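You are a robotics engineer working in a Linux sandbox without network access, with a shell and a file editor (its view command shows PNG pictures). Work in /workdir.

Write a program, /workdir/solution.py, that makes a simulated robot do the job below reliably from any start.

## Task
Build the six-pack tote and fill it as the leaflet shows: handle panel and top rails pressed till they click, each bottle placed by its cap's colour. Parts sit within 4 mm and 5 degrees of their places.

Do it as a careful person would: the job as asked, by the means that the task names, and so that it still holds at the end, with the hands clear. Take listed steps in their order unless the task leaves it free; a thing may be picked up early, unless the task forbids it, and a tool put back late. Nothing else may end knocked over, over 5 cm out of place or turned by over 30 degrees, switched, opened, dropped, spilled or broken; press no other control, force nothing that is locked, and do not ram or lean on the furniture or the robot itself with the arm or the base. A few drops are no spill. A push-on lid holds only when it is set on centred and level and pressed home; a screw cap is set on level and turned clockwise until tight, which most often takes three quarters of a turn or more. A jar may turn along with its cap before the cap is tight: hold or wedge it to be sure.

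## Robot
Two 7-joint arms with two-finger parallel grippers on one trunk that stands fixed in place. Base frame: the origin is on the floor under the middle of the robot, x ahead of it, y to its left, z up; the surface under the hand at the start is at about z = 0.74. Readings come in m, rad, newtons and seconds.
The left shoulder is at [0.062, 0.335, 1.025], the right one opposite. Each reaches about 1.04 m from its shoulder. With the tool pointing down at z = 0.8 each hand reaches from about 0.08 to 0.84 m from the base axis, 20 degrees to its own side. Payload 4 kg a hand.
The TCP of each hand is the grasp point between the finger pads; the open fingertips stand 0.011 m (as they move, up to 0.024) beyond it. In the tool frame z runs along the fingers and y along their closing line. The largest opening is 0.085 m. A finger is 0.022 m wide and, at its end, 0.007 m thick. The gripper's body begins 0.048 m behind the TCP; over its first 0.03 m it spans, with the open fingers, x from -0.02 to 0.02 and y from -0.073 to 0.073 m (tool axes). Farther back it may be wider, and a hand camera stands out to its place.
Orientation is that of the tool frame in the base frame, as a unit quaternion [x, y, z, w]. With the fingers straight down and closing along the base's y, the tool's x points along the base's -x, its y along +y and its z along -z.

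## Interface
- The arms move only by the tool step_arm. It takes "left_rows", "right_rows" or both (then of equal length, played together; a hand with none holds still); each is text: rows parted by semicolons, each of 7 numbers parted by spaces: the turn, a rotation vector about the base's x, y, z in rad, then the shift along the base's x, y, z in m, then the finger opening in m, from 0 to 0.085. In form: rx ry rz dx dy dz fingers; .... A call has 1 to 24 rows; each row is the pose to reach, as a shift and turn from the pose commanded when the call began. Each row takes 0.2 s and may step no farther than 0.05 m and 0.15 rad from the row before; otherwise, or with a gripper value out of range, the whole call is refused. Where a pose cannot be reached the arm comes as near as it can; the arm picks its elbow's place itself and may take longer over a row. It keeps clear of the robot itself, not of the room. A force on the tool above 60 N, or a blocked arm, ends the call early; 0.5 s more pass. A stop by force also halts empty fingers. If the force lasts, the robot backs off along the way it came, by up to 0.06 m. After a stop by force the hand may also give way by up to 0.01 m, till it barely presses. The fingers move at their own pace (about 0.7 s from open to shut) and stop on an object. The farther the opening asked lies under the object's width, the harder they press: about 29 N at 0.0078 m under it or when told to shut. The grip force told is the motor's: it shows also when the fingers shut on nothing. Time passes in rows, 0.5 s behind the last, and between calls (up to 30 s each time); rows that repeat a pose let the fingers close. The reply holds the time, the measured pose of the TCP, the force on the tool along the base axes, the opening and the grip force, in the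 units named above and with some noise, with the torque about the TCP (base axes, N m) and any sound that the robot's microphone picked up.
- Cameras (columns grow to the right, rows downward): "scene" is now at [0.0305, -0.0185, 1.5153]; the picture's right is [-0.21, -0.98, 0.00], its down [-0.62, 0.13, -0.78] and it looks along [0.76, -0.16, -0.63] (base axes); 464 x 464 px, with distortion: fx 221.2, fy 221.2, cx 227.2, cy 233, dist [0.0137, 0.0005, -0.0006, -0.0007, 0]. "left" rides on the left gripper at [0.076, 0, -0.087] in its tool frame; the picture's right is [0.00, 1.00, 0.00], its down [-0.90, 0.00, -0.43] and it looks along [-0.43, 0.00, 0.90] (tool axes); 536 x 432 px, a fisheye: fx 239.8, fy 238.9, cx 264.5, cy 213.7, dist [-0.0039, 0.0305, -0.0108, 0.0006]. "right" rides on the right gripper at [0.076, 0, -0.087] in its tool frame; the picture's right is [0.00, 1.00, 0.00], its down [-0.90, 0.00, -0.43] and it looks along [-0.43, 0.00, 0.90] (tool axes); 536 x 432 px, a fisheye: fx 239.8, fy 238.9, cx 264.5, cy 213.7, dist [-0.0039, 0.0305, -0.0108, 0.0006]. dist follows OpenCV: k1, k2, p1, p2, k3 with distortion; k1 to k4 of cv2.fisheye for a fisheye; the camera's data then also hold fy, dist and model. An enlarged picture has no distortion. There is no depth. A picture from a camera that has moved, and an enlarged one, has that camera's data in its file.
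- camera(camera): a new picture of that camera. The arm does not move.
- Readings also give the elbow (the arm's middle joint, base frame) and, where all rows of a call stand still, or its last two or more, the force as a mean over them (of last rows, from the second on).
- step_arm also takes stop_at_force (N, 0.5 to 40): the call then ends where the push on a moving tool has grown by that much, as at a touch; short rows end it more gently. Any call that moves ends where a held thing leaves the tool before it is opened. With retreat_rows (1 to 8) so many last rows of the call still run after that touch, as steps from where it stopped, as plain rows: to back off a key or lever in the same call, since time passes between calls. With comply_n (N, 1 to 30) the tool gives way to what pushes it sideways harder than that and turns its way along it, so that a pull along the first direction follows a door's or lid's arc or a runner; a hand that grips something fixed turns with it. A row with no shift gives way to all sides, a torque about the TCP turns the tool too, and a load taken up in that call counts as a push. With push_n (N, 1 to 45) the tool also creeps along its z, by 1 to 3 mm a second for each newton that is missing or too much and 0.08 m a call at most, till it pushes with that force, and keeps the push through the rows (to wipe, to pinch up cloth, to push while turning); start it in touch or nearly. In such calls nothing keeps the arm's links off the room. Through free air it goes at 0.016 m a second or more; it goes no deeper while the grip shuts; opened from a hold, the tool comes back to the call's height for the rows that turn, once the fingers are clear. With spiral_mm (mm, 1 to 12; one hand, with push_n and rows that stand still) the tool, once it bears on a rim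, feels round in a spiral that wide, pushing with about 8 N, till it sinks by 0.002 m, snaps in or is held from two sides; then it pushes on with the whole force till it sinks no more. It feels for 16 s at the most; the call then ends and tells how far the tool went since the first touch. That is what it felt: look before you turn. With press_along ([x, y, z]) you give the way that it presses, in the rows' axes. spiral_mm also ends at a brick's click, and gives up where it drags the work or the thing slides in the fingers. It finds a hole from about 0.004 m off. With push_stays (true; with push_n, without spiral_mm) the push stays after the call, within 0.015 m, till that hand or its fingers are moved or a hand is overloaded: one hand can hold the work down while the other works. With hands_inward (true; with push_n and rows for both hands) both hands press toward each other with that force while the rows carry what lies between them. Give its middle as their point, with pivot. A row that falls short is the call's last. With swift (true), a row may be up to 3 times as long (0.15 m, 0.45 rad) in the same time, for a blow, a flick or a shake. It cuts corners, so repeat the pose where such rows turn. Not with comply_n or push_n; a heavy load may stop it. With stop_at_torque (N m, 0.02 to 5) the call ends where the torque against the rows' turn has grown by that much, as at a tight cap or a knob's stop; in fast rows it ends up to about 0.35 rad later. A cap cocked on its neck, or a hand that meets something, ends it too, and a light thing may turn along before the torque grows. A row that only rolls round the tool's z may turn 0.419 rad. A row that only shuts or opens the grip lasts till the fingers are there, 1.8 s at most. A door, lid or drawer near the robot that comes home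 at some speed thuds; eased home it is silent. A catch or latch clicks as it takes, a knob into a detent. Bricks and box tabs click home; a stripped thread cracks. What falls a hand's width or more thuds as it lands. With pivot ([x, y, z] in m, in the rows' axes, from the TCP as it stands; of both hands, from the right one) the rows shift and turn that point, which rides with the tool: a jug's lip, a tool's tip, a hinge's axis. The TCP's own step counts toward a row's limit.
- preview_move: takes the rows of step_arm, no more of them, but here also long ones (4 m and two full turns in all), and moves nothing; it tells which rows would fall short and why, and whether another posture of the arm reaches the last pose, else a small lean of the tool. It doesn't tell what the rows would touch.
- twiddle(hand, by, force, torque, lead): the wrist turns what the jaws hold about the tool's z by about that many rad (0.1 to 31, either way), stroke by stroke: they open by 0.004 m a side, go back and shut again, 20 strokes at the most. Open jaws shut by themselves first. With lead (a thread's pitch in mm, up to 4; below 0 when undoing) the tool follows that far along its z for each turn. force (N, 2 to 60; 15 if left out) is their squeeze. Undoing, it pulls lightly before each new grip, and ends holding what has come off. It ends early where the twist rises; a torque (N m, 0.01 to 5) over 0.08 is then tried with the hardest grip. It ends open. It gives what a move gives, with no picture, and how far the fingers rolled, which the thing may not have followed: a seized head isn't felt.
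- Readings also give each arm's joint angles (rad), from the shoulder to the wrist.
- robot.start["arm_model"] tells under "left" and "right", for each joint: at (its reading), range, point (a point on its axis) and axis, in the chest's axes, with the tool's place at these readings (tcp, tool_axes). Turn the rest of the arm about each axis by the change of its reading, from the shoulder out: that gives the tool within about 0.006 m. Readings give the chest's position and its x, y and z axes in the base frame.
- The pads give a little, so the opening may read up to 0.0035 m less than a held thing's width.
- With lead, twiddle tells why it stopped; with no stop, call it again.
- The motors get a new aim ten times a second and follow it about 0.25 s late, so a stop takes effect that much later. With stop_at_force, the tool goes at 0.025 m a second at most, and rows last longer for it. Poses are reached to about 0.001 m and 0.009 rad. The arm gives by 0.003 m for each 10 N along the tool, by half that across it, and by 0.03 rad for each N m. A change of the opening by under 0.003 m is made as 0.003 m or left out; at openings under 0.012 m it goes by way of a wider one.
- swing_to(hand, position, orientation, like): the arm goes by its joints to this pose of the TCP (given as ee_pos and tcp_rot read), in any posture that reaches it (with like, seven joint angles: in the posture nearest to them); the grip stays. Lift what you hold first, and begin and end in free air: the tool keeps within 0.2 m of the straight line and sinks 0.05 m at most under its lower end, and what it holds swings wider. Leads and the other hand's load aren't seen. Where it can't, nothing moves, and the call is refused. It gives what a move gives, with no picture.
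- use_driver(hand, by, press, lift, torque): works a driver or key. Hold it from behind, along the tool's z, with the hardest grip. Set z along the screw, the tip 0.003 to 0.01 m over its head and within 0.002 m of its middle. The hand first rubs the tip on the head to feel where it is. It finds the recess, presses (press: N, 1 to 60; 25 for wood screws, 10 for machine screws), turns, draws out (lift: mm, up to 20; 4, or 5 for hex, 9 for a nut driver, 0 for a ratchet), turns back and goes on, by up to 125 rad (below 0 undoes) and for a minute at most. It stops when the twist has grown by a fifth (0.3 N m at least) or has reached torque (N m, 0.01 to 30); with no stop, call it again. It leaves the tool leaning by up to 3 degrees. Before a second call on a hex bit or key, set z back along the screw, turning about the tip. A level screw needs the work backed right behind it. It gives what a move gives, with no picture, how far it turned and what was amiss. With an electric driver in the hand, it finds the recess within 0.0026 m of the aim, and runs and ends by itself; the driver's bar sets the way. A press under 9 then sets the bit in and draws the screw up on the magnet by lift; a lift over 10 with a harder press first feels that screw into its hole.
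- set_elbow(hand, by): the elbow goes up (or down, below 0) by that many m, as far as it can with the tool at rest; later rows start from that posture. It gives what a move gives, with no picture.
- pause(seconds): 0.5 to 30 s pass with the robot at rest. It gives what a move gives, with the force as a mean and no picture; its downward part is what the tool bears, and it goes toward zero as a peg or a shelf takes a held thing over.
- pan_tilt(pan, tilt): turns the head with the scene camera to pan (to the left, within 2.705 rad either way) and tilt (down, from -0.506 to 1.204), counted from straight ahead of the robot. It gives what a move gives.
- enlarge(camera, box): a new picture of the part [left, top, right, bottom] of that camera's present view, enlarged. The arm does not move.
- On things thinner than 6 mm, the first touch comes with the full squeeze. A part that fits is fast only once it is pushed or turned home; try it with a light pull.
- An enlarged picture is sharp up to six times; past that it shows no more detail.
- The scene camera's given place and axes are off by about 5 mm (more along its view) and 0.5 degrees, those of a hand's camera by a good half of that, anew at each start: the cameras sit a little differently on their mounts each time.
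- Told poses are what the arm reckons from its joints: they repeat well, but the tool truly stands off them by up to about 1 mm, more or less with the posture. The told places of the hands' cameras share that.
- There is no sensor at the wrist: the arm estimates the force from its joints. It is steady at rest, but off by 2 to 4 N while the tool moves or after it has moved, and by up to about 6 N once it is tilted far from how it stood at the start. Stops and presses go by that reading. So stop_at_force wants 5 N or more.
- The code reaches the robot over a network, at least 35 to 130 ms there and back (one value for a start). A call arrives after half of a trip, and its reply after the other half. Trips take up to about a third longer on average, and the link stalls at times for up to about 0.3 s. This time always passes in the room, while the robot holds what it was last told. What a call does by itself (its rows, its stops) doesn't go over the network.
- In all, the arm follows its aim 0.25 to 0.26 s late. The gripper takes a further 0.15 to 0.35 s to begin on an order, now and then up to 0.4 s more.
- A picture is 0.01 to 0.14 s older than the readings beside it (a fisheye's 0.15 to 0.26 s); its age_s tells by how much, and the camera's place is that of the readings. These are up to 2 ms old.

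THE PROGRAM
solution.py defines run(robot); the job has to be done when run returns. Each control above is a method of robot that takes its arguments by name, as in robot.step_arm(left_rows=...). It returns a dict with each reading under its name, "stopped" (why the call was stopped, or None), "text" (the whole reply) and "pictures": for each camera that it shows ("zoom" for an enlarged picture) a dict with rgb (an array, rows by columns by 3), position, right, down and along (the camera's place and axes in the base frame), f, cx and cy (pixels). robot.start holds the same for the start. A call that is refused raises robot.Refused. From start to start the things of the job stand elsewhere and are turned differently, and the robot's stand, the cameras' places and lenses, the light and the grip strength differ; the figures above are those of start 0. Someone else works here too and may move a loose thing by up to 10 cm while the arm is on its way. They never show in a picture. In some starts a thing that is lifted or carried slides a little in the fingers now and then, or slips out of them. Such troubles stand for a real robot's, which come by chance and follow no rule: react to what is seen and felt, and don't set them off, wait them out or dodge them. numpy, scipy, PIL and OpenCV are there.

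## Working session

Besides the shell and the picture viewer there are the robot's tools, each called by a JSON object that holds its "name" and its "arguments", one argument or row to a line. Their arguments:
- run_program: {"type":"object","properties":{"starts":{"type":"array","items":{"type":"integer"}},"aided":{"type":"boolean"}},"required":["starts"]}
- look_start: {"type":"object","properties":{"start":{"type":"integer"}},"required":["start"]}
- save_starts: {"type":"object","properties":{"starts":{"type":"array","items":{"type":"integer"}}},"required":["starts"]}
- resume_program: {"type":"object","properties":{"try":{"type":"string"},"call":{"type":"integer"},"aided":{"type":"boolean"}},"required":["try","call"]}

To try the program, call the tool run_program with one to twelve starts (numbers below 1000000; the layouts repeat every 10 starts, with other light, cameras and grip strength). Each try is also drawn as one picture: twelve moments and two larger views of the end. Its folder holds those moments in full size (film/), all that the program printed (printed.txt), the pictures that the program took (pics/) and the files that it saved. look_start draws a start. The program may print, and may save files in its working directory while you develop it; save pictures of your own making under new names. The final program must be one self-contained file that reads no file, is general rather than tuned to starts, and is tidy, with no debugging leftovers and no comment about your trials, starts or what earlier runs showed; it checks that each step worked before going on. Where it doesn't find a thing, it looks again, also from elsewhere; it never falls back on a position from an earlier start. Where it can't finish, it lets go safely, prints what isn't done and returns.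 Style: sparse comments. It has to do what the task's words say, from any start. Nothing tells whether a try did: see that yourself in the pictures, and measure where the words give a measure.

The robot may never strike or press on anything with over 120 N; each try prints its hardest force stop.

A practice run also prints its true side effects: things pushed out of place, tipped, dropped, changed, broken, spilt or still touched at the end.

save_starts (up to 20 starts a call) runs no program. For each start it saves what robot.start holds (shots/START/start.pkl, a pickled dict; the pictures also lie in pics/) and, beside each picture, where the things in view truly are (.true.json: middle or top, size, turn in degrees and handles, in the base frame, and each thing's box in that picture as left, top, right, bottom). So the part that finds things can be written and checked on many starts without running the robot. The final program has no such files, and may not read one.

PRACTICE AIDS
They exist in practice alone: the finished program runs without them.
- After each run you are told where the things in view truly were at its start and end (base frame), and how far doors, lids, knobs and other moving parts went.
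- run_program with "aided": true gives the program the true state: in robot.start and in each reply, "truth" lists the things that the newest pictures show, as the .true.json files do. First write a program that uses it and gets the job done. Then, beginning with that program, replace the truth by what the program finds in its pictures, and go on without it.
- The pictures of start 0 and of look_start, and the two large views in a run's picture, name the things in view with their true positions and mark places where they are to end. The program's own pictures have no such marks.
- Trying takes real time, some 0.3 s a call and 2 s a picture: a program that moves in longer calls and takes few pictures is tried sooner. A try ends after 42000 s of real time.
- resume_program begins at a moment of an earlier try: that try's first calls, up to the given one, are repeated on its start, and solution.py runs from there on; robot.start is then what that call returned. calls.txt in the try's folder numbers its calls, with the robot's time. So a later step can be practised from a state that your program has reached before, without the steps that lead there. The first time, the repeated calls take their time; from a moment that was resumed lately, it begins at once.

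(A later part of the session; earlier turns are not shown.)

```bash
cd /workdir; ls; ls src; wc -l src/*; cat dev/b.sh; cat dev/final.py; ls runs | tail -20
```

```text
dev
pics
runs
shots
solution.py
src
src_v19
src_v24
src_v25
src_v27
start0
a_geom.py
b_shapes.py
c_vision.py
c_x_fallen.py
d_arm.py
e_eyes.py
f_plan.py
g_bench.py
h_job.py
   117 src/a_geom.py
   299 src/b_shapes.py
   324 src/c_vision.py
   110 src/c_x_fallen.py
   190 src/d_arm.py
    62 src/e_eyes.py
   334 src/f_plan.py
   395 src/g_bench.py
   961 src/h_job.py
  2792 total
#!/bin/sh
# b.sh RESUME LAST [extra files]
cd /workdir; R="$1"; L="$2"; shift; shift
sed "1s|.*|RESUME, LAST = $R, $L|" dev/m1.py > /tmp/m1x.py; dev/build.sh /tmp/m1x.py "$@"
# writes the tidy solution.py: the sources without the notes
import ast,glob,sys
src=''.join(open(f).read() for f in sorted(glob.glob('/workdir/src/[a-y]_*.py')))
def only_note(s):
    if isinstance(s,ast.Expr): return isinstance(s.value,ast.Call) and getattr(s.value.func,'id',None)=='note'
    return isinstance(s,ast.If) and not s.orelse and all(map(only_note,s.body))
drop=set()
for n in ast.walk(ast.parse(src)):
    if only_note(n): drop|=set(range(n.lineno-1,n.end_lineno))
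out=''.join(l for i,l in enumerate(src.splitlines(True)) if i not in drop).rstrip()+'\n'
tree=ast.parse(out); assert 'note(' not in out
for f in ast.walk(tree):
    if isinstance(f,ast.FunctionDef):
        names=[n for n in ast.walk(f) if isinstance(n,ast.Name)]
        un={n.id for n in names if isinstance(n.ctx,ast.Store)}-{n.id for n in names if isinstance(n.ctx,ast.Load)}-{'_'}
        if un: print('unused in',f.name,un)
import re
for n in set(re.findall(r'def (\w+)',out))|{t.id for s in tree.body if isinstance(s,ast.Assign) for x in s.targets for t in ast.walk(x) if isinstance(t,ast.Name)}|{a.name for s in tree.body if isinstance(s,ast.ImportFrom) for a in s.names}:
    if len(re.findall(r'\b'+n+r'\b',out))<2 and n!='run': print('never used',n)
open(sys.argv[1] if len(sys.argv)>1 else '/workdir/solution.py','w').write(out); print(len(out.splitlines()),'lines, longest',max(map(len,out.splitlines())))
026_start5
026_start6
026_start7
027_start11
027_start12
027_start15
027_start16
027_start17
028_start100
028_start101
028_start102
028_start103
028_start104
028_start105
028_start106
028_start107
028_start108
028_start109
029_start104
029_start106
```

```bash
cd /workdir; cat src/a_geom.py src/b_shapes.py
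```

```text
"""Builds the six-pack tote shown on the leaflet and fills it with the six bottles."""
import math
from collections import namedtuple
from contextlib import suppress
from functools import cache, cached_property
from heapq import heappop, heappush, merge
from itertools import chain, count, islice, product

import cv2
import numpy as np
from numpy.linalg import inv
from scipy.optimize import least_squares
from scipy.spatial import ConvexHull
from scipy.spatial.transform import Rotation

MM = 0.001
DEG = np.pi / 180
UP = np.array([0.0, 0.0, 1.0])
HANDS = ("left", "right")


class Trouble(Exception):
    """A step did not work out."""


class Slipped(Trouble):
    def __init__(self, arm):
        super().__init__(f"the {arm.load.name} has slipped in the fingers")
        self.arm = arm


# ---------------------------------------------------------------- poses

def pose(p=(0, 0, 0), R=None):
    T = np.eye(4)
    T[:3, 3] = p
    if R is not None:
        T[:3, :3] = R
    return T


def about(axis, angle):
    c, s = math.cos(angle), math.sin(angle)
    return np.array((((1, 0, 0), (0, c, -s), (0, s, c)), ((c, 0, s), (0, 1, 0), (-s, 0, c)), ((c, -s, 0), (s, c, 0), (0, 0, 1)))[axis])


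def turn(axis, degrees):
    return about("xyz".index(axis), degrees * DEG)


def flat(x, y, z, yaw=0.0):
    return pose((x, y, z), turn("z", yaw))


def apply(T, points):
    return np.asarray(points) @ T[:3, :3].T + T[:3, 3]


def shifted(T, by):
    return pose(T[:3, 3] + by, T[:3, :3])


def tilted(T, point, degrees, axis="y"):
    """T turned about one of its own points."""
    return T @ pose(point, turn(axis, degrees)) @ pose(-np.asarray(point))


def levelled(T, point):
    """T turned about one of its own points till its y stands upright."""
    turning = Rotation.align_vectors([UP], [T[:3, 1] * math.copysign(1, T[2, 1])])[0].as_matrix()
    return pose(apply(T, point), turning @ T[:3, :3]) @ pose(-point)


def nudged(T, d):
    """T shifted by d[:3] and turned by d[3:] about its origin, in its own axes."""
    return T @ pose(d[:3], Rotation.from_rotvec(d[3:]).as_matrix())


def offset(A, B):
    """The nudge that takes A to B."""
    D = inv(A) @ B
    return np.r_[D[:3, 3], Rotation.from_matrix(D[:3, :3]).as_rotvec()]


def apart(A, B):
    """Distance in mm and angle in degrees between two poses."""
    d = offset(A, B)
    return np.linalg.norm(d[:3]) / MM, np.linalg.norm(d[3:]) / DEG


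def between(A, B, s):
    rot = Rotation.from_matrix(B[:3, :3] @ A[:3, :3].T).as_rotvec()
    return pose(A[:3, 3] + s * (B[:3, 3] - A[:3, 3]), Rotation.from_rotvec(s * rot).as_matrix() @ A[:3, :3])


def yaw_of(T):
    return np.arctan2(T[1, 0], T[0, 0]) / DEG


def wrap(degrees, period=360):
    return (degrees + period / 2) % period - period / 2


def unit(v):
    return v / (np.linalg.norm(v, axis=-1, keepdims=True) + 1e-12)


def pointing(heading, lean, roll=0.0):
    """Tool axes with the fingers leaning from straight down toward heading, camera on top."""
    return turn("z", heading) @ turn("y", -lean) @ np.diag([1.0, -1.0, -1.0]) @ turn("z", roll)


def spread(x, y, z, rx, ry, rz):
    """Standard deviations of a pose, given in mm and degrees."""
    return np.array([x * MM, y * MM, z * MM, rx * DEG, ry * DEG, rz * DEG])


# ---------------------------------------------------------------- shapes (drawn in mm)

class Shape:
    """Convex solids for hiding and bumping, and the edges that a camera sees."""

    def __init__(self, colour=None):
        self.colour = colour
        self.solids, self.corners, self.edges = [], [], []
        self.profile = None

    def solid(self, points):
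        points = np.array(points, float) * MM
        planes = ConvexHull(points).equations
        self.solids.append(planes[np.unique(planes.round(5), axis=0, return_index=True)[1]])
        self.corners.append(points)
        return self

    def block(self, xs, ys, zs):
        return self.solid([(x, y, z) for x in xs for y in ys for z in zs])

    def slab(self, outline, half):
        return self.solid([(x, y, z) for x, z in outline for y in (-half, half)])

    def edge(self, a, b, normal, other):
        self.edges.append([np.array(a) * MM, np.array(b) * MM, normal, other])

    def prism(self, outline, ends, axis, faces=(True, True), sides=True):
        """Edges of an anticlockwise outline drawn out along y (axis 1) or z (axis 2)."""
        def lift(p, w):
            return np.insert(np.array(p, float), axis, w)

        outline = np.array(outline, float)
        steps = np.roll(outline, -1, 0) - outline
        normals = unit(np.c_[steps[:, 1], -steps[:, 0]])
        for i, (a, step, n) in enumerate(zip(outline, steps, normals)):
            for w, sign, wanted in zip(ends, (-1, 1), faces):
                if wanted and np.linalg.norm(step) > 3:
                    self.edge(lift(a, w), lift(a + step, w), lift(n, 0), lift((0, 0), sign))
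            if sides and n @ normals[i - 1] < 0.8:
                self.edge(lift(a, ends[0]), lift(a, ends[1]), lift(n, 0), lift(normals[i - 1], 0))
        return self

    def slot(self, x, y, half_x, half_y, z):
        return self.prism(rectangle(half_x, half_y, x, y)[::-1], (z, z), 2, (False, True), False)

    @cached_property
    def hull(self):
        return np.vstack(self.corners)

    @cached_property
    def box(self):
        return np.array(list(product(*zip(self.hull.min(0), self.hull.max(0)))))

    @cached_property
    def ball(self):
        middle = (self.hull.min(0) + self.hull.max(0)) / 2
        return middle, np.linalg.norm(self.hull - middle, axis=1).max()

    def holds(self, points):
        return np.any([(points @ planes[:, :3].T + planes[:, 3] < 0).all(1) for planes in self.solids], 0)

    @cached_property
    def wires(self):
        """Points along the edges of the solids."""
        points = []
        for corners, planes in zip(self.corners, self.solids):
            on = (np.abs(corners @ planes[:, :3].T + planes[:, 3]) < 1e-5).astype(int)
            for i, j in zip(*np.nonzero(np.triu(on @ on.T >= 2, 1))):
                count = int(np.linalg.norm(corners[i] - corners[j]) / (12 * MM)) + 2
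                points.append(np.linspace(corners[i], corners[j], count))
        return np.unique(np.vstack(points).round(5), axis=0)

    @cached_property
    def skin(self):
        """Points spread over the surface, and their outward normals, each as long as the area it stands for."""
        low, size = self.hull.min(0), np.ptp(self.hull, axis=0)
        counts = np.ceil(size / np.sqrt(size @ np.roll(size, 1) / 100)).astype(int)
        cells = low + size * (np.array(list(np.ndindex(*counts))) + 0.5) / counts
        points, normals = [], []
        for axis, way in product(range(3), (-1, 1)):
            out, layer = way * np.eye(3)[axis], cells[cells[:, axis] == cells[0, axis]]
            eye = self.ball[0] + 1000 * out
            share = cast(eye, layer, [(self, np.eye(4))])[0]
            on = np.isfinite(share)
            points += list(eye + share[on, None] * (layer[on] - eye))
            normals += [out * np.prod(np.delete(size / counts, axis))] * on.sum()
        return np.array(points), np.array(normals)

    @cached_property
    def flips(self):
        """The half turns after which the shape looks the same, and those after which it does not."""
        middle, found = self.ball[0], ([np.eye(4)], [])
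        for axis in "xyz":
            T = pose(middle, turn(axis, 180)) @ pose(-middle)
            found[int(np.linalg.norm(apply(T, self.hull)[:, None] - self.hull, axis=2).min(1).max() > MM)].append(T)
        return found

    @property
    def unlike(self):
        """One of each of the ways round that are easily mistaken for one another."""
        _, thickness, height = np.ptp(self.hull, axis=0)
        on_its_side = [tilted(np.eye(4), self.ball[0], 90, "x")] * int(height < 2 * thickness)
        return [np.eye(4)] + self.flips[1][:4 // len(self.flips[0]) - 1] + on_its_side


def rectangle(half_x, half_y, x=0, y=0):
    return [(x - half_x, y - half_y), (x + half_x, y - half_y), (x + half_x, y + half_y), (x - half_x, y + half_y)]


def mirrored(right_half):
    return list(right_half) + [(-x, z) for x, z in reversed(right_half)]


TONGUE, WALL, SLAT_HEIGHT, RAIL_HEIGHT, FLOOR_HEIGHT = 11.5, 96, 32, 12, 16
END_AT, DIVIDER_AT, SLAT_AT, TENON_AT = 108, 35, 71, 36
BOTTLE_HEIGHT = 228


def floor_shape():
    s = Shape("wood").block((-84, 84), (-124, 124), (-FLOOR_HEIGHT, 0))
    s.prism(rectangle(84, 124), (-FLOOR_HEIGHT, 0), 2).slot(0, 0, 4.5, 22.7, 0)
    for side in (-1, 1):
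        s.slot(0, side * END_AT, 60.8, 6.5, 0).slot(0, side * DIVIDER_AT, 50.7, 3.5, 0)
    return s


def end_shape():
    s = Shape("wood").block((-82, 82), (-6, 6), (0, WALL)).block((-60, 60), (-6, 6), (-TONGUE, 0))
    section = [(-82, -6), (82, -6), (82, 6)]
    for x, half in ((SLAT_AT, 3.5), (0, 4.5), (-SLAT_AT, 3.5)):
        section += [(x + half, 6), (x + half, 0), (x - half, 0), (x - half, 6)]
    s.prism(section + [(-82, 6)], (0, WALL), 2, (False, True))
    for x, side in ((-71, -1), (71, 1)):
        s.edge((x - 11, -6, 0), (x + 11, -6, 0), (0, -1, 0), (0, 0, -1))
        s.block((side * TENON_AT - 10, side * TENON_AT + 10), (-6, 0), (WALL, WALL + 9))
        s.prism(rectangle(10, 3, side * TENON_AT, -3), (WALL, WALL + 9), 2, (False, True))
    return s.prism(rectangle(60, 6), (1.5 - TONGUE, 0), 2, (True, False))


def divider_shape():
    s = Shape("wood").block((-67.5, 67.5), (-3, 3), (0, 35)).block((-50, 50), (-3, 3), (-TONGUE, 0))
    for side in (-1, 1):
        s.slab([(side * x, z) for x, z in ((4.5, 35), (67.5, 35), (67.5, 66), (63.5, 70), (7.5, 70), (4.5, 66))], 3)
    half = [(50, 1.2 - TONGUE), (50, 0), (67.5, 0), (67.5, 66), (63.5, 70), (7.5, 70), (4.5, 66), (4.5, 35)]
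    return s.prism(mirrored(half), (-3, 3), 1)


def handle_shape():
    s = Shape("green").block((-22, 22), (-4, 4), (-TONGUE, 0)).block((-107.5, 107.5), (-4, 4), (35.5, 95))
    s.block((-31.5, 31.5), (-4, 4), (0, 36)).slab(mirrored([(90, 95), (62.5, 158)]), 4)
    s.slab(mirrored([(59.5, 184), (58, 195), (48, 205)]), 4)
    for side in (-1, 1):
        s.block((side * 38.5, side * 107.5), (-4, 4), (0, 36))
        s.slab([(side * x, z) for x, z in ((43, 158), (62, 158), (59.5, 184), (43, 184))], 4)
    half = [(22, 0.7 - TONGUE), (22, 0), (28.5, 0), (31.5, 4), (31.5, 35.5), (38.5, 35.5), (38.5, 4), (41.5, 0),
            (107.5, 0), (107.5, 95), (90, 95), (62, 159), (58, 195), (48, 205)]
    s.prism(mirrored(half), (-4, 4), 1)
    for z, facing in ((158, 1), (184, -1)):
        for y in (-4, 4):
            s.edge((-30, y, z), (30, y, z), (0, 0, facing), (0, np.sign(y), 0))
    return s


def bar_shape(colour, half_x, half_y, height):
    s = Shape(colour).block((-half_x, half_x), (-half_y, half_y), (0, height))
    return s.prism(rectangle(half_x, half_y), (0, height), 2)


def rail_shape():
    s = bar_shape("green", 82, 9, RAIL_HEIGHT)
    for side in (-1, 1):
        s.slot(side * TENON_AT, 0, 10.6, 3.6, RAIL_HEIGHT)
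    return s


def round_shape(colour, profile):
    s = Shape(colour)
    s.profile = np.array(profile) * MM
    for ends in zip(profile[:-1], profile[1:]):
        s.solid([(r * np.cos(a), r * np.sin(a), z) for r, z in ends for a in np.arange(12) * np.pi / 6])
    return s


@cache
def bottle_pieces(colour):
    """Foot, label, shoulder, neck label, neck and cap."""
    bands = [(None, [(30.3, 0), (30.3, 30)]), (colour, [(30.5, 30), (30.5, 110)]),
             ("glass", [(30.3, 110), (30.3, 122), (15, 175)]), (colour, [(15.3, 175), (14, 200)]),
             ("glass", [(13.7, 200), (12.7, 222)]), ("cap", [(16, 222), (13.5, BOTTLE_HEIGHT)])]
    return [(round_shape(*band), np.eye(4)) for band in bands]


def bottle_shape(colour):
    """A bottle in one piece, whose skin counts only where it is coloured."""
    s = round_shape(colour, [(30.4, 0), (30.4, 122), (15, 175), (13.5, BOTTLE_HEIGHT)])
    points, normals = s.skin
    s.skin = points, normals * (np.digitize(points[:, 2:] / MM, (30, 110, 175, 200, 222)) % 2)
    return s


FLOOR, END, DIVIDER, HANDLE = floor_shape(), end_shape(), divider_shape(), handle_shape()
PLAIN_SLAT, NAME_SLAT = bar_shape("wood", 107.5, 3, SLAT_HEIGHT), bar_shape("green", 107.5, 3, SLAT_HEIGHT)
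RAIL = rail_shape()
LEANING = pose(R=turn("y", 31) @ turn("z", 90))
LEAFLET = [(bar_shape("paper", 210, 2, 297), LEANING)]
LEAFLET_FOOT = [(bar_shape("paper", 210, 2, 50), LEANING), (Shape("table").block((-35, 0), (-210, 210), (-1, 0)), np.eye(4))]
PANEL_RACK, SLAT_RACK = bar_shape("rack", 80, 95, 18), bar_shape("rack", 60, 100, 16)


def fingertip(opening):
    """How far the fingers reach past the TCP, in mm as the opening."""
    return np.sqrt(57.5 ** 2 - (opening / 2 - 5.5) ** 2) - 33


@cache
def gripper_shape(opening):
    """The hand in its tool frame at this opening in mm."""
    half, tip = opening / 2, fingertip(opening)
    elbow, elbow_z = 61.5 + 0.63 * half - 0.0075 * half ** 2, -66 - 0.4 * half
    s = Shape()
    for side in (-1, 1):
        def piece(x, outline):
            s.solid([(sx * x, side * y, z) for y, z in outline for sx in (-1, 1)])

        piece(11, rectangle(3.5, 19, half + 3.5, tip - 19))
        piece(8, rectangle(6.3, 17, half + 6.3, tip - 23))
        piece(14, [(half + 2, tip - 38), (half + 13, tip - 38), (half + 31, tip - 44), (half + 34, tip - 50),
                   (half + 2, tip - 53)])
        piece(19, [(half + 2, tip - 41), (half + 14, tip - 41), (20, -80), (7, -80)])
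        piece(16, [(half + 22, tip - 50), (half + 34, tip - 46), (elbow, elbow_z + 5), (elbow, elbow_z - 4),
                   (elbow - 10, elbow_z - 6)])
        piece(12, [(elbow - 20, elbow_z + 12), (elbow - 8, elbow_z - 6), (35, -90), (25, -75)])
    s.solid([(x, side * y, z) for x in (-20, 20) for side in (-1, 1) for y, z in ((20, -48), (42, -78), (38, -100))])
    ring = np.arange(10) * np.pi / 5
    s.solid([(r * np.cos(a), r * np.sin(a), z) for r, z in ((39, -98), (42, -200), (48, -310)) for a in ring])
    return s.block((-56, -30), (-17, 17), (-122, -82)).block((36, 87), (-46, 46), (-177, -130))


CAMERA = Shape().slab([(66, -94), (90, -82), (103, -105), (78, -118), (38, -128)], 17)


def hand_at(T, width):
    return [(gripper_shape(int(round(width / MM))), T), (CAMERA, T)]


def cast(eye, points, pieces, grow=0.0):
    """For rays from the eye through the points: at what share of the way each first meets a piece, and which."""
    first, which = np.full(len(points), np.inf), np.full(len(points), -1)
    for i, (shape, T) in enumerate(pieces):
        back = inv(T)
        start = apply(back, eye)
        rays = apply(back, points) - start
        middle, radius = shape.ball
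        near = np.flatnonzero(np.linalg.norm(np.cross(unit(rays), middle - start), axis=1) < radius + grow)
        for planes in shape.solids if len(near) else ():
            rate = rays[near] @ planes[:, :3].T
            rate[np.abs(rate) < 1e-12] = 1e-12
            reach = (grow - planes[:, :3] @ start - planes[:, 3]) / rate
            enter = np.where(rate < 0, reach, 0).max(1)
            hit = (enter < np.where(rate > 0, reach, np.inf).min(1)) & (enter < first[near]) & (enter > 0)
            first[near[hit]], which[near[hit]] = enter[hit], i
    return first, which


def hidden(eye, points, pieces, grow):
    return cast(eye, points, pieces, grow)[0] < 1


def boxes(pieces):
    """The lowest and the highest coordinates of each piece."""
    poses = np.reshape([T for _, T in pieces], (-1, 4, 4))
    corners = np.reshape([shape.box for shape, _ in pieces], (-1, 8, 3)) @ poses[:, :3, :3].transpose(0, 2, 1) + poses[:, None, :3, 3]
    return corners.min(1), corners.max(1)


def gap(moving, standing, most=0.03):
    """About how far two sets of pieces stay apart, up to most."""
    least, (lows, highs) = most, boxes(standing)
    for a, low, high in zip(moving, *boxes(moving)):
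        for i in np.flatnonzero(((low < highs + least) & (lows < high + least)).all(1)):
            for (wired, A), (solid, B) in ((a, standing[i]), (standing[i], a)):
                points = apply(inv(B) @ A, wired.wires)
                points = points[((points > solid.box[0] - max(least, 0)) & (points < solid.box[-1] + max(least, 0))).all(1)]
                for planes in solid.solids if len(points) else ():
                    least = min(least, (points @ planes[:, :3].T + planes[:, 3]).max(1).min())
    return least


def leeway(points, way, pieces):
    """How far those points that are clear of a piece can go along a way before one is well inside it."""
    free = np.inf
    for shape, T in pieces:
        for planes in shape.solids:
            heights = apply(inv(T), points) @ planes[:, :3].T + planes[:, 3]
            rate = planes[:, :3] @ (way @ T[:3, :3]) + 1e-12
            reach = (-2.4 * MM - heights[heights.max(1) > MM]) / rate
            enter, leave = reach[:, rate < 0].max(1), reach[:, rate > 0].min(1)
            free = min(free, enter[(enter > 0) & (enter < leave)].min(initial=np.inf))
    return free
```

```bash
cd /workdir; cat src/d_arm.py src/e_eyes.py
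```

```text
# ---------------------------------------------------------------- arms

WIDE = 0.085
UPPER_ARM, FOREARM, LONGEST, SHORTEST = 0.421, 0.3145, 0.725, 0.3
OUTWARD = 40
LIMB = Shape().solid([(55 * np.cos(a), 55 * np.sin(a), z) for a in np.arange(6) * np.pi / 3 for z in (-205, 205)])


def limb(a, b):
    """A link of an arm from a to b."""
    along = unit(b - a)
    side = unit(np.cross(along, [0.3, 0.5, 0.81]))
    return LIMB, pose((a + b) / 2, np.array([side, np.cross(along, side), along]).T)


class Arm:
    def __init__(self, robot, name):
        self.robot, self.name = robot, name
        self.side = 1 if name == "left" else -1
        model, chest = robot.start["arm_model"][name], np.array(robot.start["chest position"])
        self.shoulder = np.array(model["point"][1]) + chest
        self.hand_length = np.linalg.norm(np.subtract(model["point"][5], model["tcp"]))
        self.opening, self.heard = WIDE, []
        self.load = self.hold = self.held_width = None
        self.rest = pose((0.47, 0.77 * self.side, 1.12), pointing(42 * self.side, 18))
        self.read(robot.start)
        self.aim = self.T

    def read(self, reply):
        def get(key):
            return np.array(reply[f"{self.name}_{key}"], float)

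        self.T = pose(get("ee_pos"), Rotation.from_quat(get("tcp_rot")).as_matrix())
        self.q, self.force, self.elbow = get("joint angles"), get("ft_force"), get("elbow")
        self.width, self.squeeze = float(get("gripper_width")), float(get("grasp_force"))
        if self.load:
            self.load.T = self.T @ self.hold
        self.heard += [line for line in reply["text"].lower().splitlines() if "sound" in line or "heard" in line]
        return reply

    def wrist(self, T):
        return T[:3, 3] - self.hand_length * T[:3, 2]

    def forearm(self, wrist, swivel):
        """The forearm's axes for a place of the wrist."""
        x, y, z = wrist - self.shoulder
        distance = math.hypot(x, y, z)
        fold = math.acos(max(-1, min(1, (distance ** 2 + FOREARM ** 2 - UPPER_ARM ** 2) / (2 * distance * FOREARM))))
        return about(2, math.atan2(y, x)) @ about(1, -math.asin(z / distance)) @ about(0, -self.side * swivel * DEG) @ about(1, fold)

    def tool(self, wrist, roll, bend, spin, swivel=0):
        """The tool pose for a place of the wrist and its three angles."""
        R = self.forearm(wrist, swivel) @ about(0, self.side * roll) @ about(1, np.pi / 2 + bend) @ about(2, np.pi + self.side * spin)
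        return pose(wrist + self.hand_length * R[:, 2], R)

    def posture(self, T, swivel=0):
        """The wrist's distance, the elbow's place and the joint angles at a tool pose, with the elbow up or swivelled out."""
        wrist, forearm = self.wrist(T) - self.shoulder, self.forearm(self.wrist(T), swivel)
        upper, A = wrist - FOREARM * forearm[:, 0], forearm.T @ T[:3, :3]
        swing, lift = math.atan2(upper[1], upper[0]), math.atan2(math.hypot(*upper[:2]), upper[2])
        hinge = forearm[:, 1] @ about(2, swing) @ about(1, lift)
        return math.hypot(*wrist), self.shoulder + upper, [
            -self.side * swing, lift, self.side * math.atan2(-hinge[0], hinge[1]), math.acos(min(1, upper @ forearm[:, 0] / UPPER_ARM)),
            self.side * math.atan2(A[1, 2], -A[2, 2]), math.acos(max(-1, min(1, A[0, 2]))), -self.side * math.atan2(A[0, 1], A[0, 0])]

    def slack(self, T, swivel=0):
        """How far inside its reach the arm stays at a tool pose, clear of the trunk, its joints' ends and their dead points."""
        distance, elbow, (_, lift, _, _, roll, bend, spin) = self.posture(T, swivel)
        forward = swivel or (elbow - self.shoulder)[:2] @ (self.wrist(T) - self.shoulder)[:2]
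        spare = min(2.4 - abs(roll), bend - 0.3, 1.95 - bend, 2.85 - abs(spin), (160 - abs(self.twist(T))) * DEG,
                    2 * math.copysign(lift, forward) - 0.16)
        x, y, _ = self.wrist(T) * (1, self.side, 1)
        return min(LONGEST - distance, distance - SHORTEST, 0.15 * spare, max(x - 0.18 + 0.2 * min(y + 0.1, 0), y - 0.25))

    def stretch(self, T):
        """The mean lever of elbow, wrist and hand about the shoulder."""
        return sum(math.hypot(*(point - self.shoulder)[:2]) for point in (self.posture(T)[1], self.wrist(T), T[:3, 3])) / 3

    def swivel(self, T):
        """How far out the elbow should stand at a tool pose."""
        slack = self.slack(T)
        return OUTWARD if slack < 0.025 and self.slack(T, OUTWARD) > slack + 0.01 else 0

    def pieces(self, T=None):
        """The hand and the arm, where they are or would be at a tool pose."""
        T, elbow = (self.T, self.elbow) if T is None else (T, self.posture(T)[1])
        return hand_at(T, self.width) + [limb(self.shoulder, elbow), limb(elbow, self.wrist(T))]

    def elbow_room(self, T, obstacles, most):
        """How far the forearm stays off the obstacles at a tool pose, up to most."""
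        return gap([limb(self.posture(T, self.swivel(T))[1], self.wrist(T))], obstacles, most + 0.015) - 0.015

    def bearing(self, point):
        out = point - self.shoulder
        return math.atan2(out[1], out[0]) / DEG

    def twist(self, T):
        """How far the hand is turned from heading straight away from the shoulder."""
        return wrap(math.atan2(T[0, 1], -T[1, 1]) / DEG - self.bearing(self.wrist(T)))

    def way(self, A, B, shares):
        """Poses on the line from A to B, turning the way round that the wrist allows."""
        a, b = (self.bearing(self.wrist(T)) + self.twist(T) for T in (A, B))
        A, B = pose(A[:3, 3], turn("z", -a) @ A[:3, :3]), pose(B[:3, 3], turn("z", -b) @ B[:3, :3])
        steps = [(between(A, B, s), a + s * (b - a)) for s in shares]
        return [pose(T[:3, 3], turn("z", heading) @ T[:3, :3]) for T, heading in steps]

    def length(self, A, B):
        """The length of a move, with three radians counted as a metre."""
        steps = self.way(A, B, np.linspace(0, 1, 5))
        return max(apart(A, B)[0] * MM, sum(apart(a, b)[1] for a, b in zip(steps, steps[1:])) * DEG / 3)

    def send(self, poses, **options):
        """One call through these poses; tells why it stopped, if it did."""
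        rows = [[*Rotation.from_matrix(T[:3, :3] @ self.aim[:3, :3].T).as_rotvec(), *(T[:3, 3] - self.aim[:3, 3]),
                 self.opening] for T in poses]
        text = "; ".join(" ".join(f"{x:.5f}" for x in row) for row in rows)
        reply = self.read(self.robot.step_arm(**{self.name + "_rows": text}, **options))
        stopped = reply["stopped"] or ("out of reach" if "out of reach" in reply["text"] else None)
        self.aim = self.T if stopped else poses[-1]
        if self.load and (self.held_width - self.width > (1.2 * MM if self.load.round else self.held_width / 2)
                          or "left the tool" in str(stopped)):
            note("DROP", self.load.name, self.load.T, self.width / MM)
            raise Slipped(self)
        return stopped

    def move(self, *targets, speed=0.04, **options):
        """Goes straight from target to target, easing in and out; speed is in m a row."""
        poses, last = [], self.aim
        for target in targets:
            count = int(self.length(last, target) / speed + 0.999)
            steps = np.r_[0.5, np.ones(count - 1), 0.5] if count * speed > 0.011 and count > (speed < 0.01) else np.ones(max(count, 1))
            poses += self.way(last, target, np.cumsum(steps) / steps.sum())
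            last = target
        for part in np.array_split(np.array(poses), (len(poses) + 21) // 22):
            stopped = self.send(part, **options)
            if stopped:
                return stopped

    def raise_elbow(self):
        if np.linalg.norm(self.elbow - self.posture(self.T)[1]) > 0.06 and not self.swivel(self.T):
            self.read(self.robot.set_elbow(hand=self.name, by=0.3))

    @property
    def arrived(self):
        distance, angle = apart(self.T, self.aim)
        return distance < 4 and angle < 2

    @property
    def resting(self):
        return apart(self.aim, self.rest)[0] < 5

    def resync(self):
        """Takes the pose at rest as the aim, after a call that has shifted it."""
        self.send([self.aim] * 3)
        self.aim = self.T

    @property
    def flipped(self):
        return self.q[1] < 0 or self.q[5] < 0.1

    @property
    def wound(self):
        return self.flipped or abs(self.q[2]) > 1.2

    def carry(self, *places, **options):
        """Brings the load through these poses, keeping the present gap between aim and tool."""
        return self.move(*[T @ inv(self.load.T) @ self.aim for T in places], **options)

    def grip(self, opening):
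        self.opening = opening
        self.send([self.aim] * 2)
        return self.width

    def seize(self, thing, grasp, width):
        """Closes the fingers on a thing of this width; tells whether they hold it."""
        if abs(self.grip(0) - width) > (6 if thing.round else 3) * MM:
            return False
        hold = inv(self.T) @ thing.T
        self.load, self.held_width = thing, self.width
        self.hold = pose((0, -apply(hold, grasp[:3, 3])[1], 0)) @ hold
        return True

    def swing(self, T, swivel=0):
        quat = Rotation.from_matrix(T[:3, :3]).as_quat()
        self.read(self.robot.swing_to(hand=self.name, position=T[:3, 3].tolist(), orientation=quat.tolist(),
                                      like=self.posture(T, swivel)[2]))
        self.aim = self.T


# ---------------------------------------------------------------- cameras

class Eyes:
    def __init__(self, robot, arms):
        self.robot, self.arms = robot, arms
        self.lens = {name: View(picture, name) for name, picture in robot.start["pictures"].items()}
        self.riding = {name: inv(arm.T) @ self.lens[name].told for name, arm in arms.items()}
        self.mount = {name: np.zeros(6) for name in self.lens}
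        self.white = {name: np.ones(3) for name in self.lens}

    def place(self, camera):
        told = self.arms[camera].T @ self.riding[camera] if camera in self.arms else self.lens[camera].told
        return nudged(told, self.mount[camera])

    def look(self, camera, points=None, margin=0.01):
        """A new picture, enlarged round the points if there are any."""
        lens, box = self.lens[camera], None
        if points is not None:
            local = apply(inv(self.place(camera)), points)
            pixels = lens.pixels(local)
            pixels = pixels[lens.inside(pixels, -20)]
            if len(pixels) > 1:
                rim = margin * lens.f[0] / np.median(np.linalg.norm(local, axis=1))
                size = np.clip(((np.ptp(pixels, axis=0) + 2 * rim) / lens.size).max(), 1 / 6, 1) * lens.size
                corner = np.clip((pixels.min(0) + pixels.max(0) - size) / 2, 0, lens.size - size)
                if camera == "scene" or size[0] < 0.62 * lens.size[0]:
                    box = [int(x) for x in (*corner, *(corner + size))]
        if box:
            picture = self.robot.enlarge(camera=camera, box=box)["pictures"]["zoom"]
        else:
            picture = self.robot.camera(camera=camera)["pictures"][camera]
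            self.lens[camera] = View(picture, camera)
        blockers = [piece for name, arm in self.arms.items() for piece in arm.pieces()
                    if name != camera or piece[0] is not CAMERA]
        return View(picture, camera, self.mount[camera], self.white[camera], blockers)

    def balance(self, view, points):
        """Evens out a camera's brightness and colour cast by the table top under these points."""
        pixels = view.project(points)
        rgb = view.colours(pixels[view.inside(pixels)])
        rgb = rgb[(rgb[:, 2] > 1.05 * rgb[:, 0]) & (rgb[:, 2] > 40)]
        if len(rgb) > 30:
            gain = np.median(rgb, 0) / (96, 118, 127)
            view.white = self.white[view.camera] = gain.mean() * np.clip(gain / gain.mean(), 0.85, 1.15)

    def calibrate(self, sightings, T):
        """Finds how the cameras sit, and the pose of a body near T, from fits of it in single views."""
        cameras = sorted({view.camera for view, _ in sightings})
        doubt = np.concatenate([spread(30, 30, 0.6, 0.05, 0.05, 5)] + [
            spread(5, 5, 9, 0.6, 0.6, 0.6) if c == "scene" else spread(2, 2, 5, 0.3, 0.3, 0.3) for c in cameras])

        def misses(x):
            nudges = (x * doubt).reshape(-1, 6)
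            return np.concatenate([x] + [
                offset(nudged(T, nudges[0]), nudged(view.told, nudges[1 + cameras.index(view.camera)]) @ inv(view.T) @ body.T)
                / np.hypot(body.error, spread(0.4, 0.4, 0.4, 0.1, 0.1, 0.1)) for view, body in sightings])

        nudges = (least_squares(misses, np.zeros(len(doubt)), loss="soft_l1", f_scale=2).x * doubt).reshape(-1, 6)
        self.mount.update(zip(cameras, nudges[1:]))
        return nudged(T, nudges[0])
```

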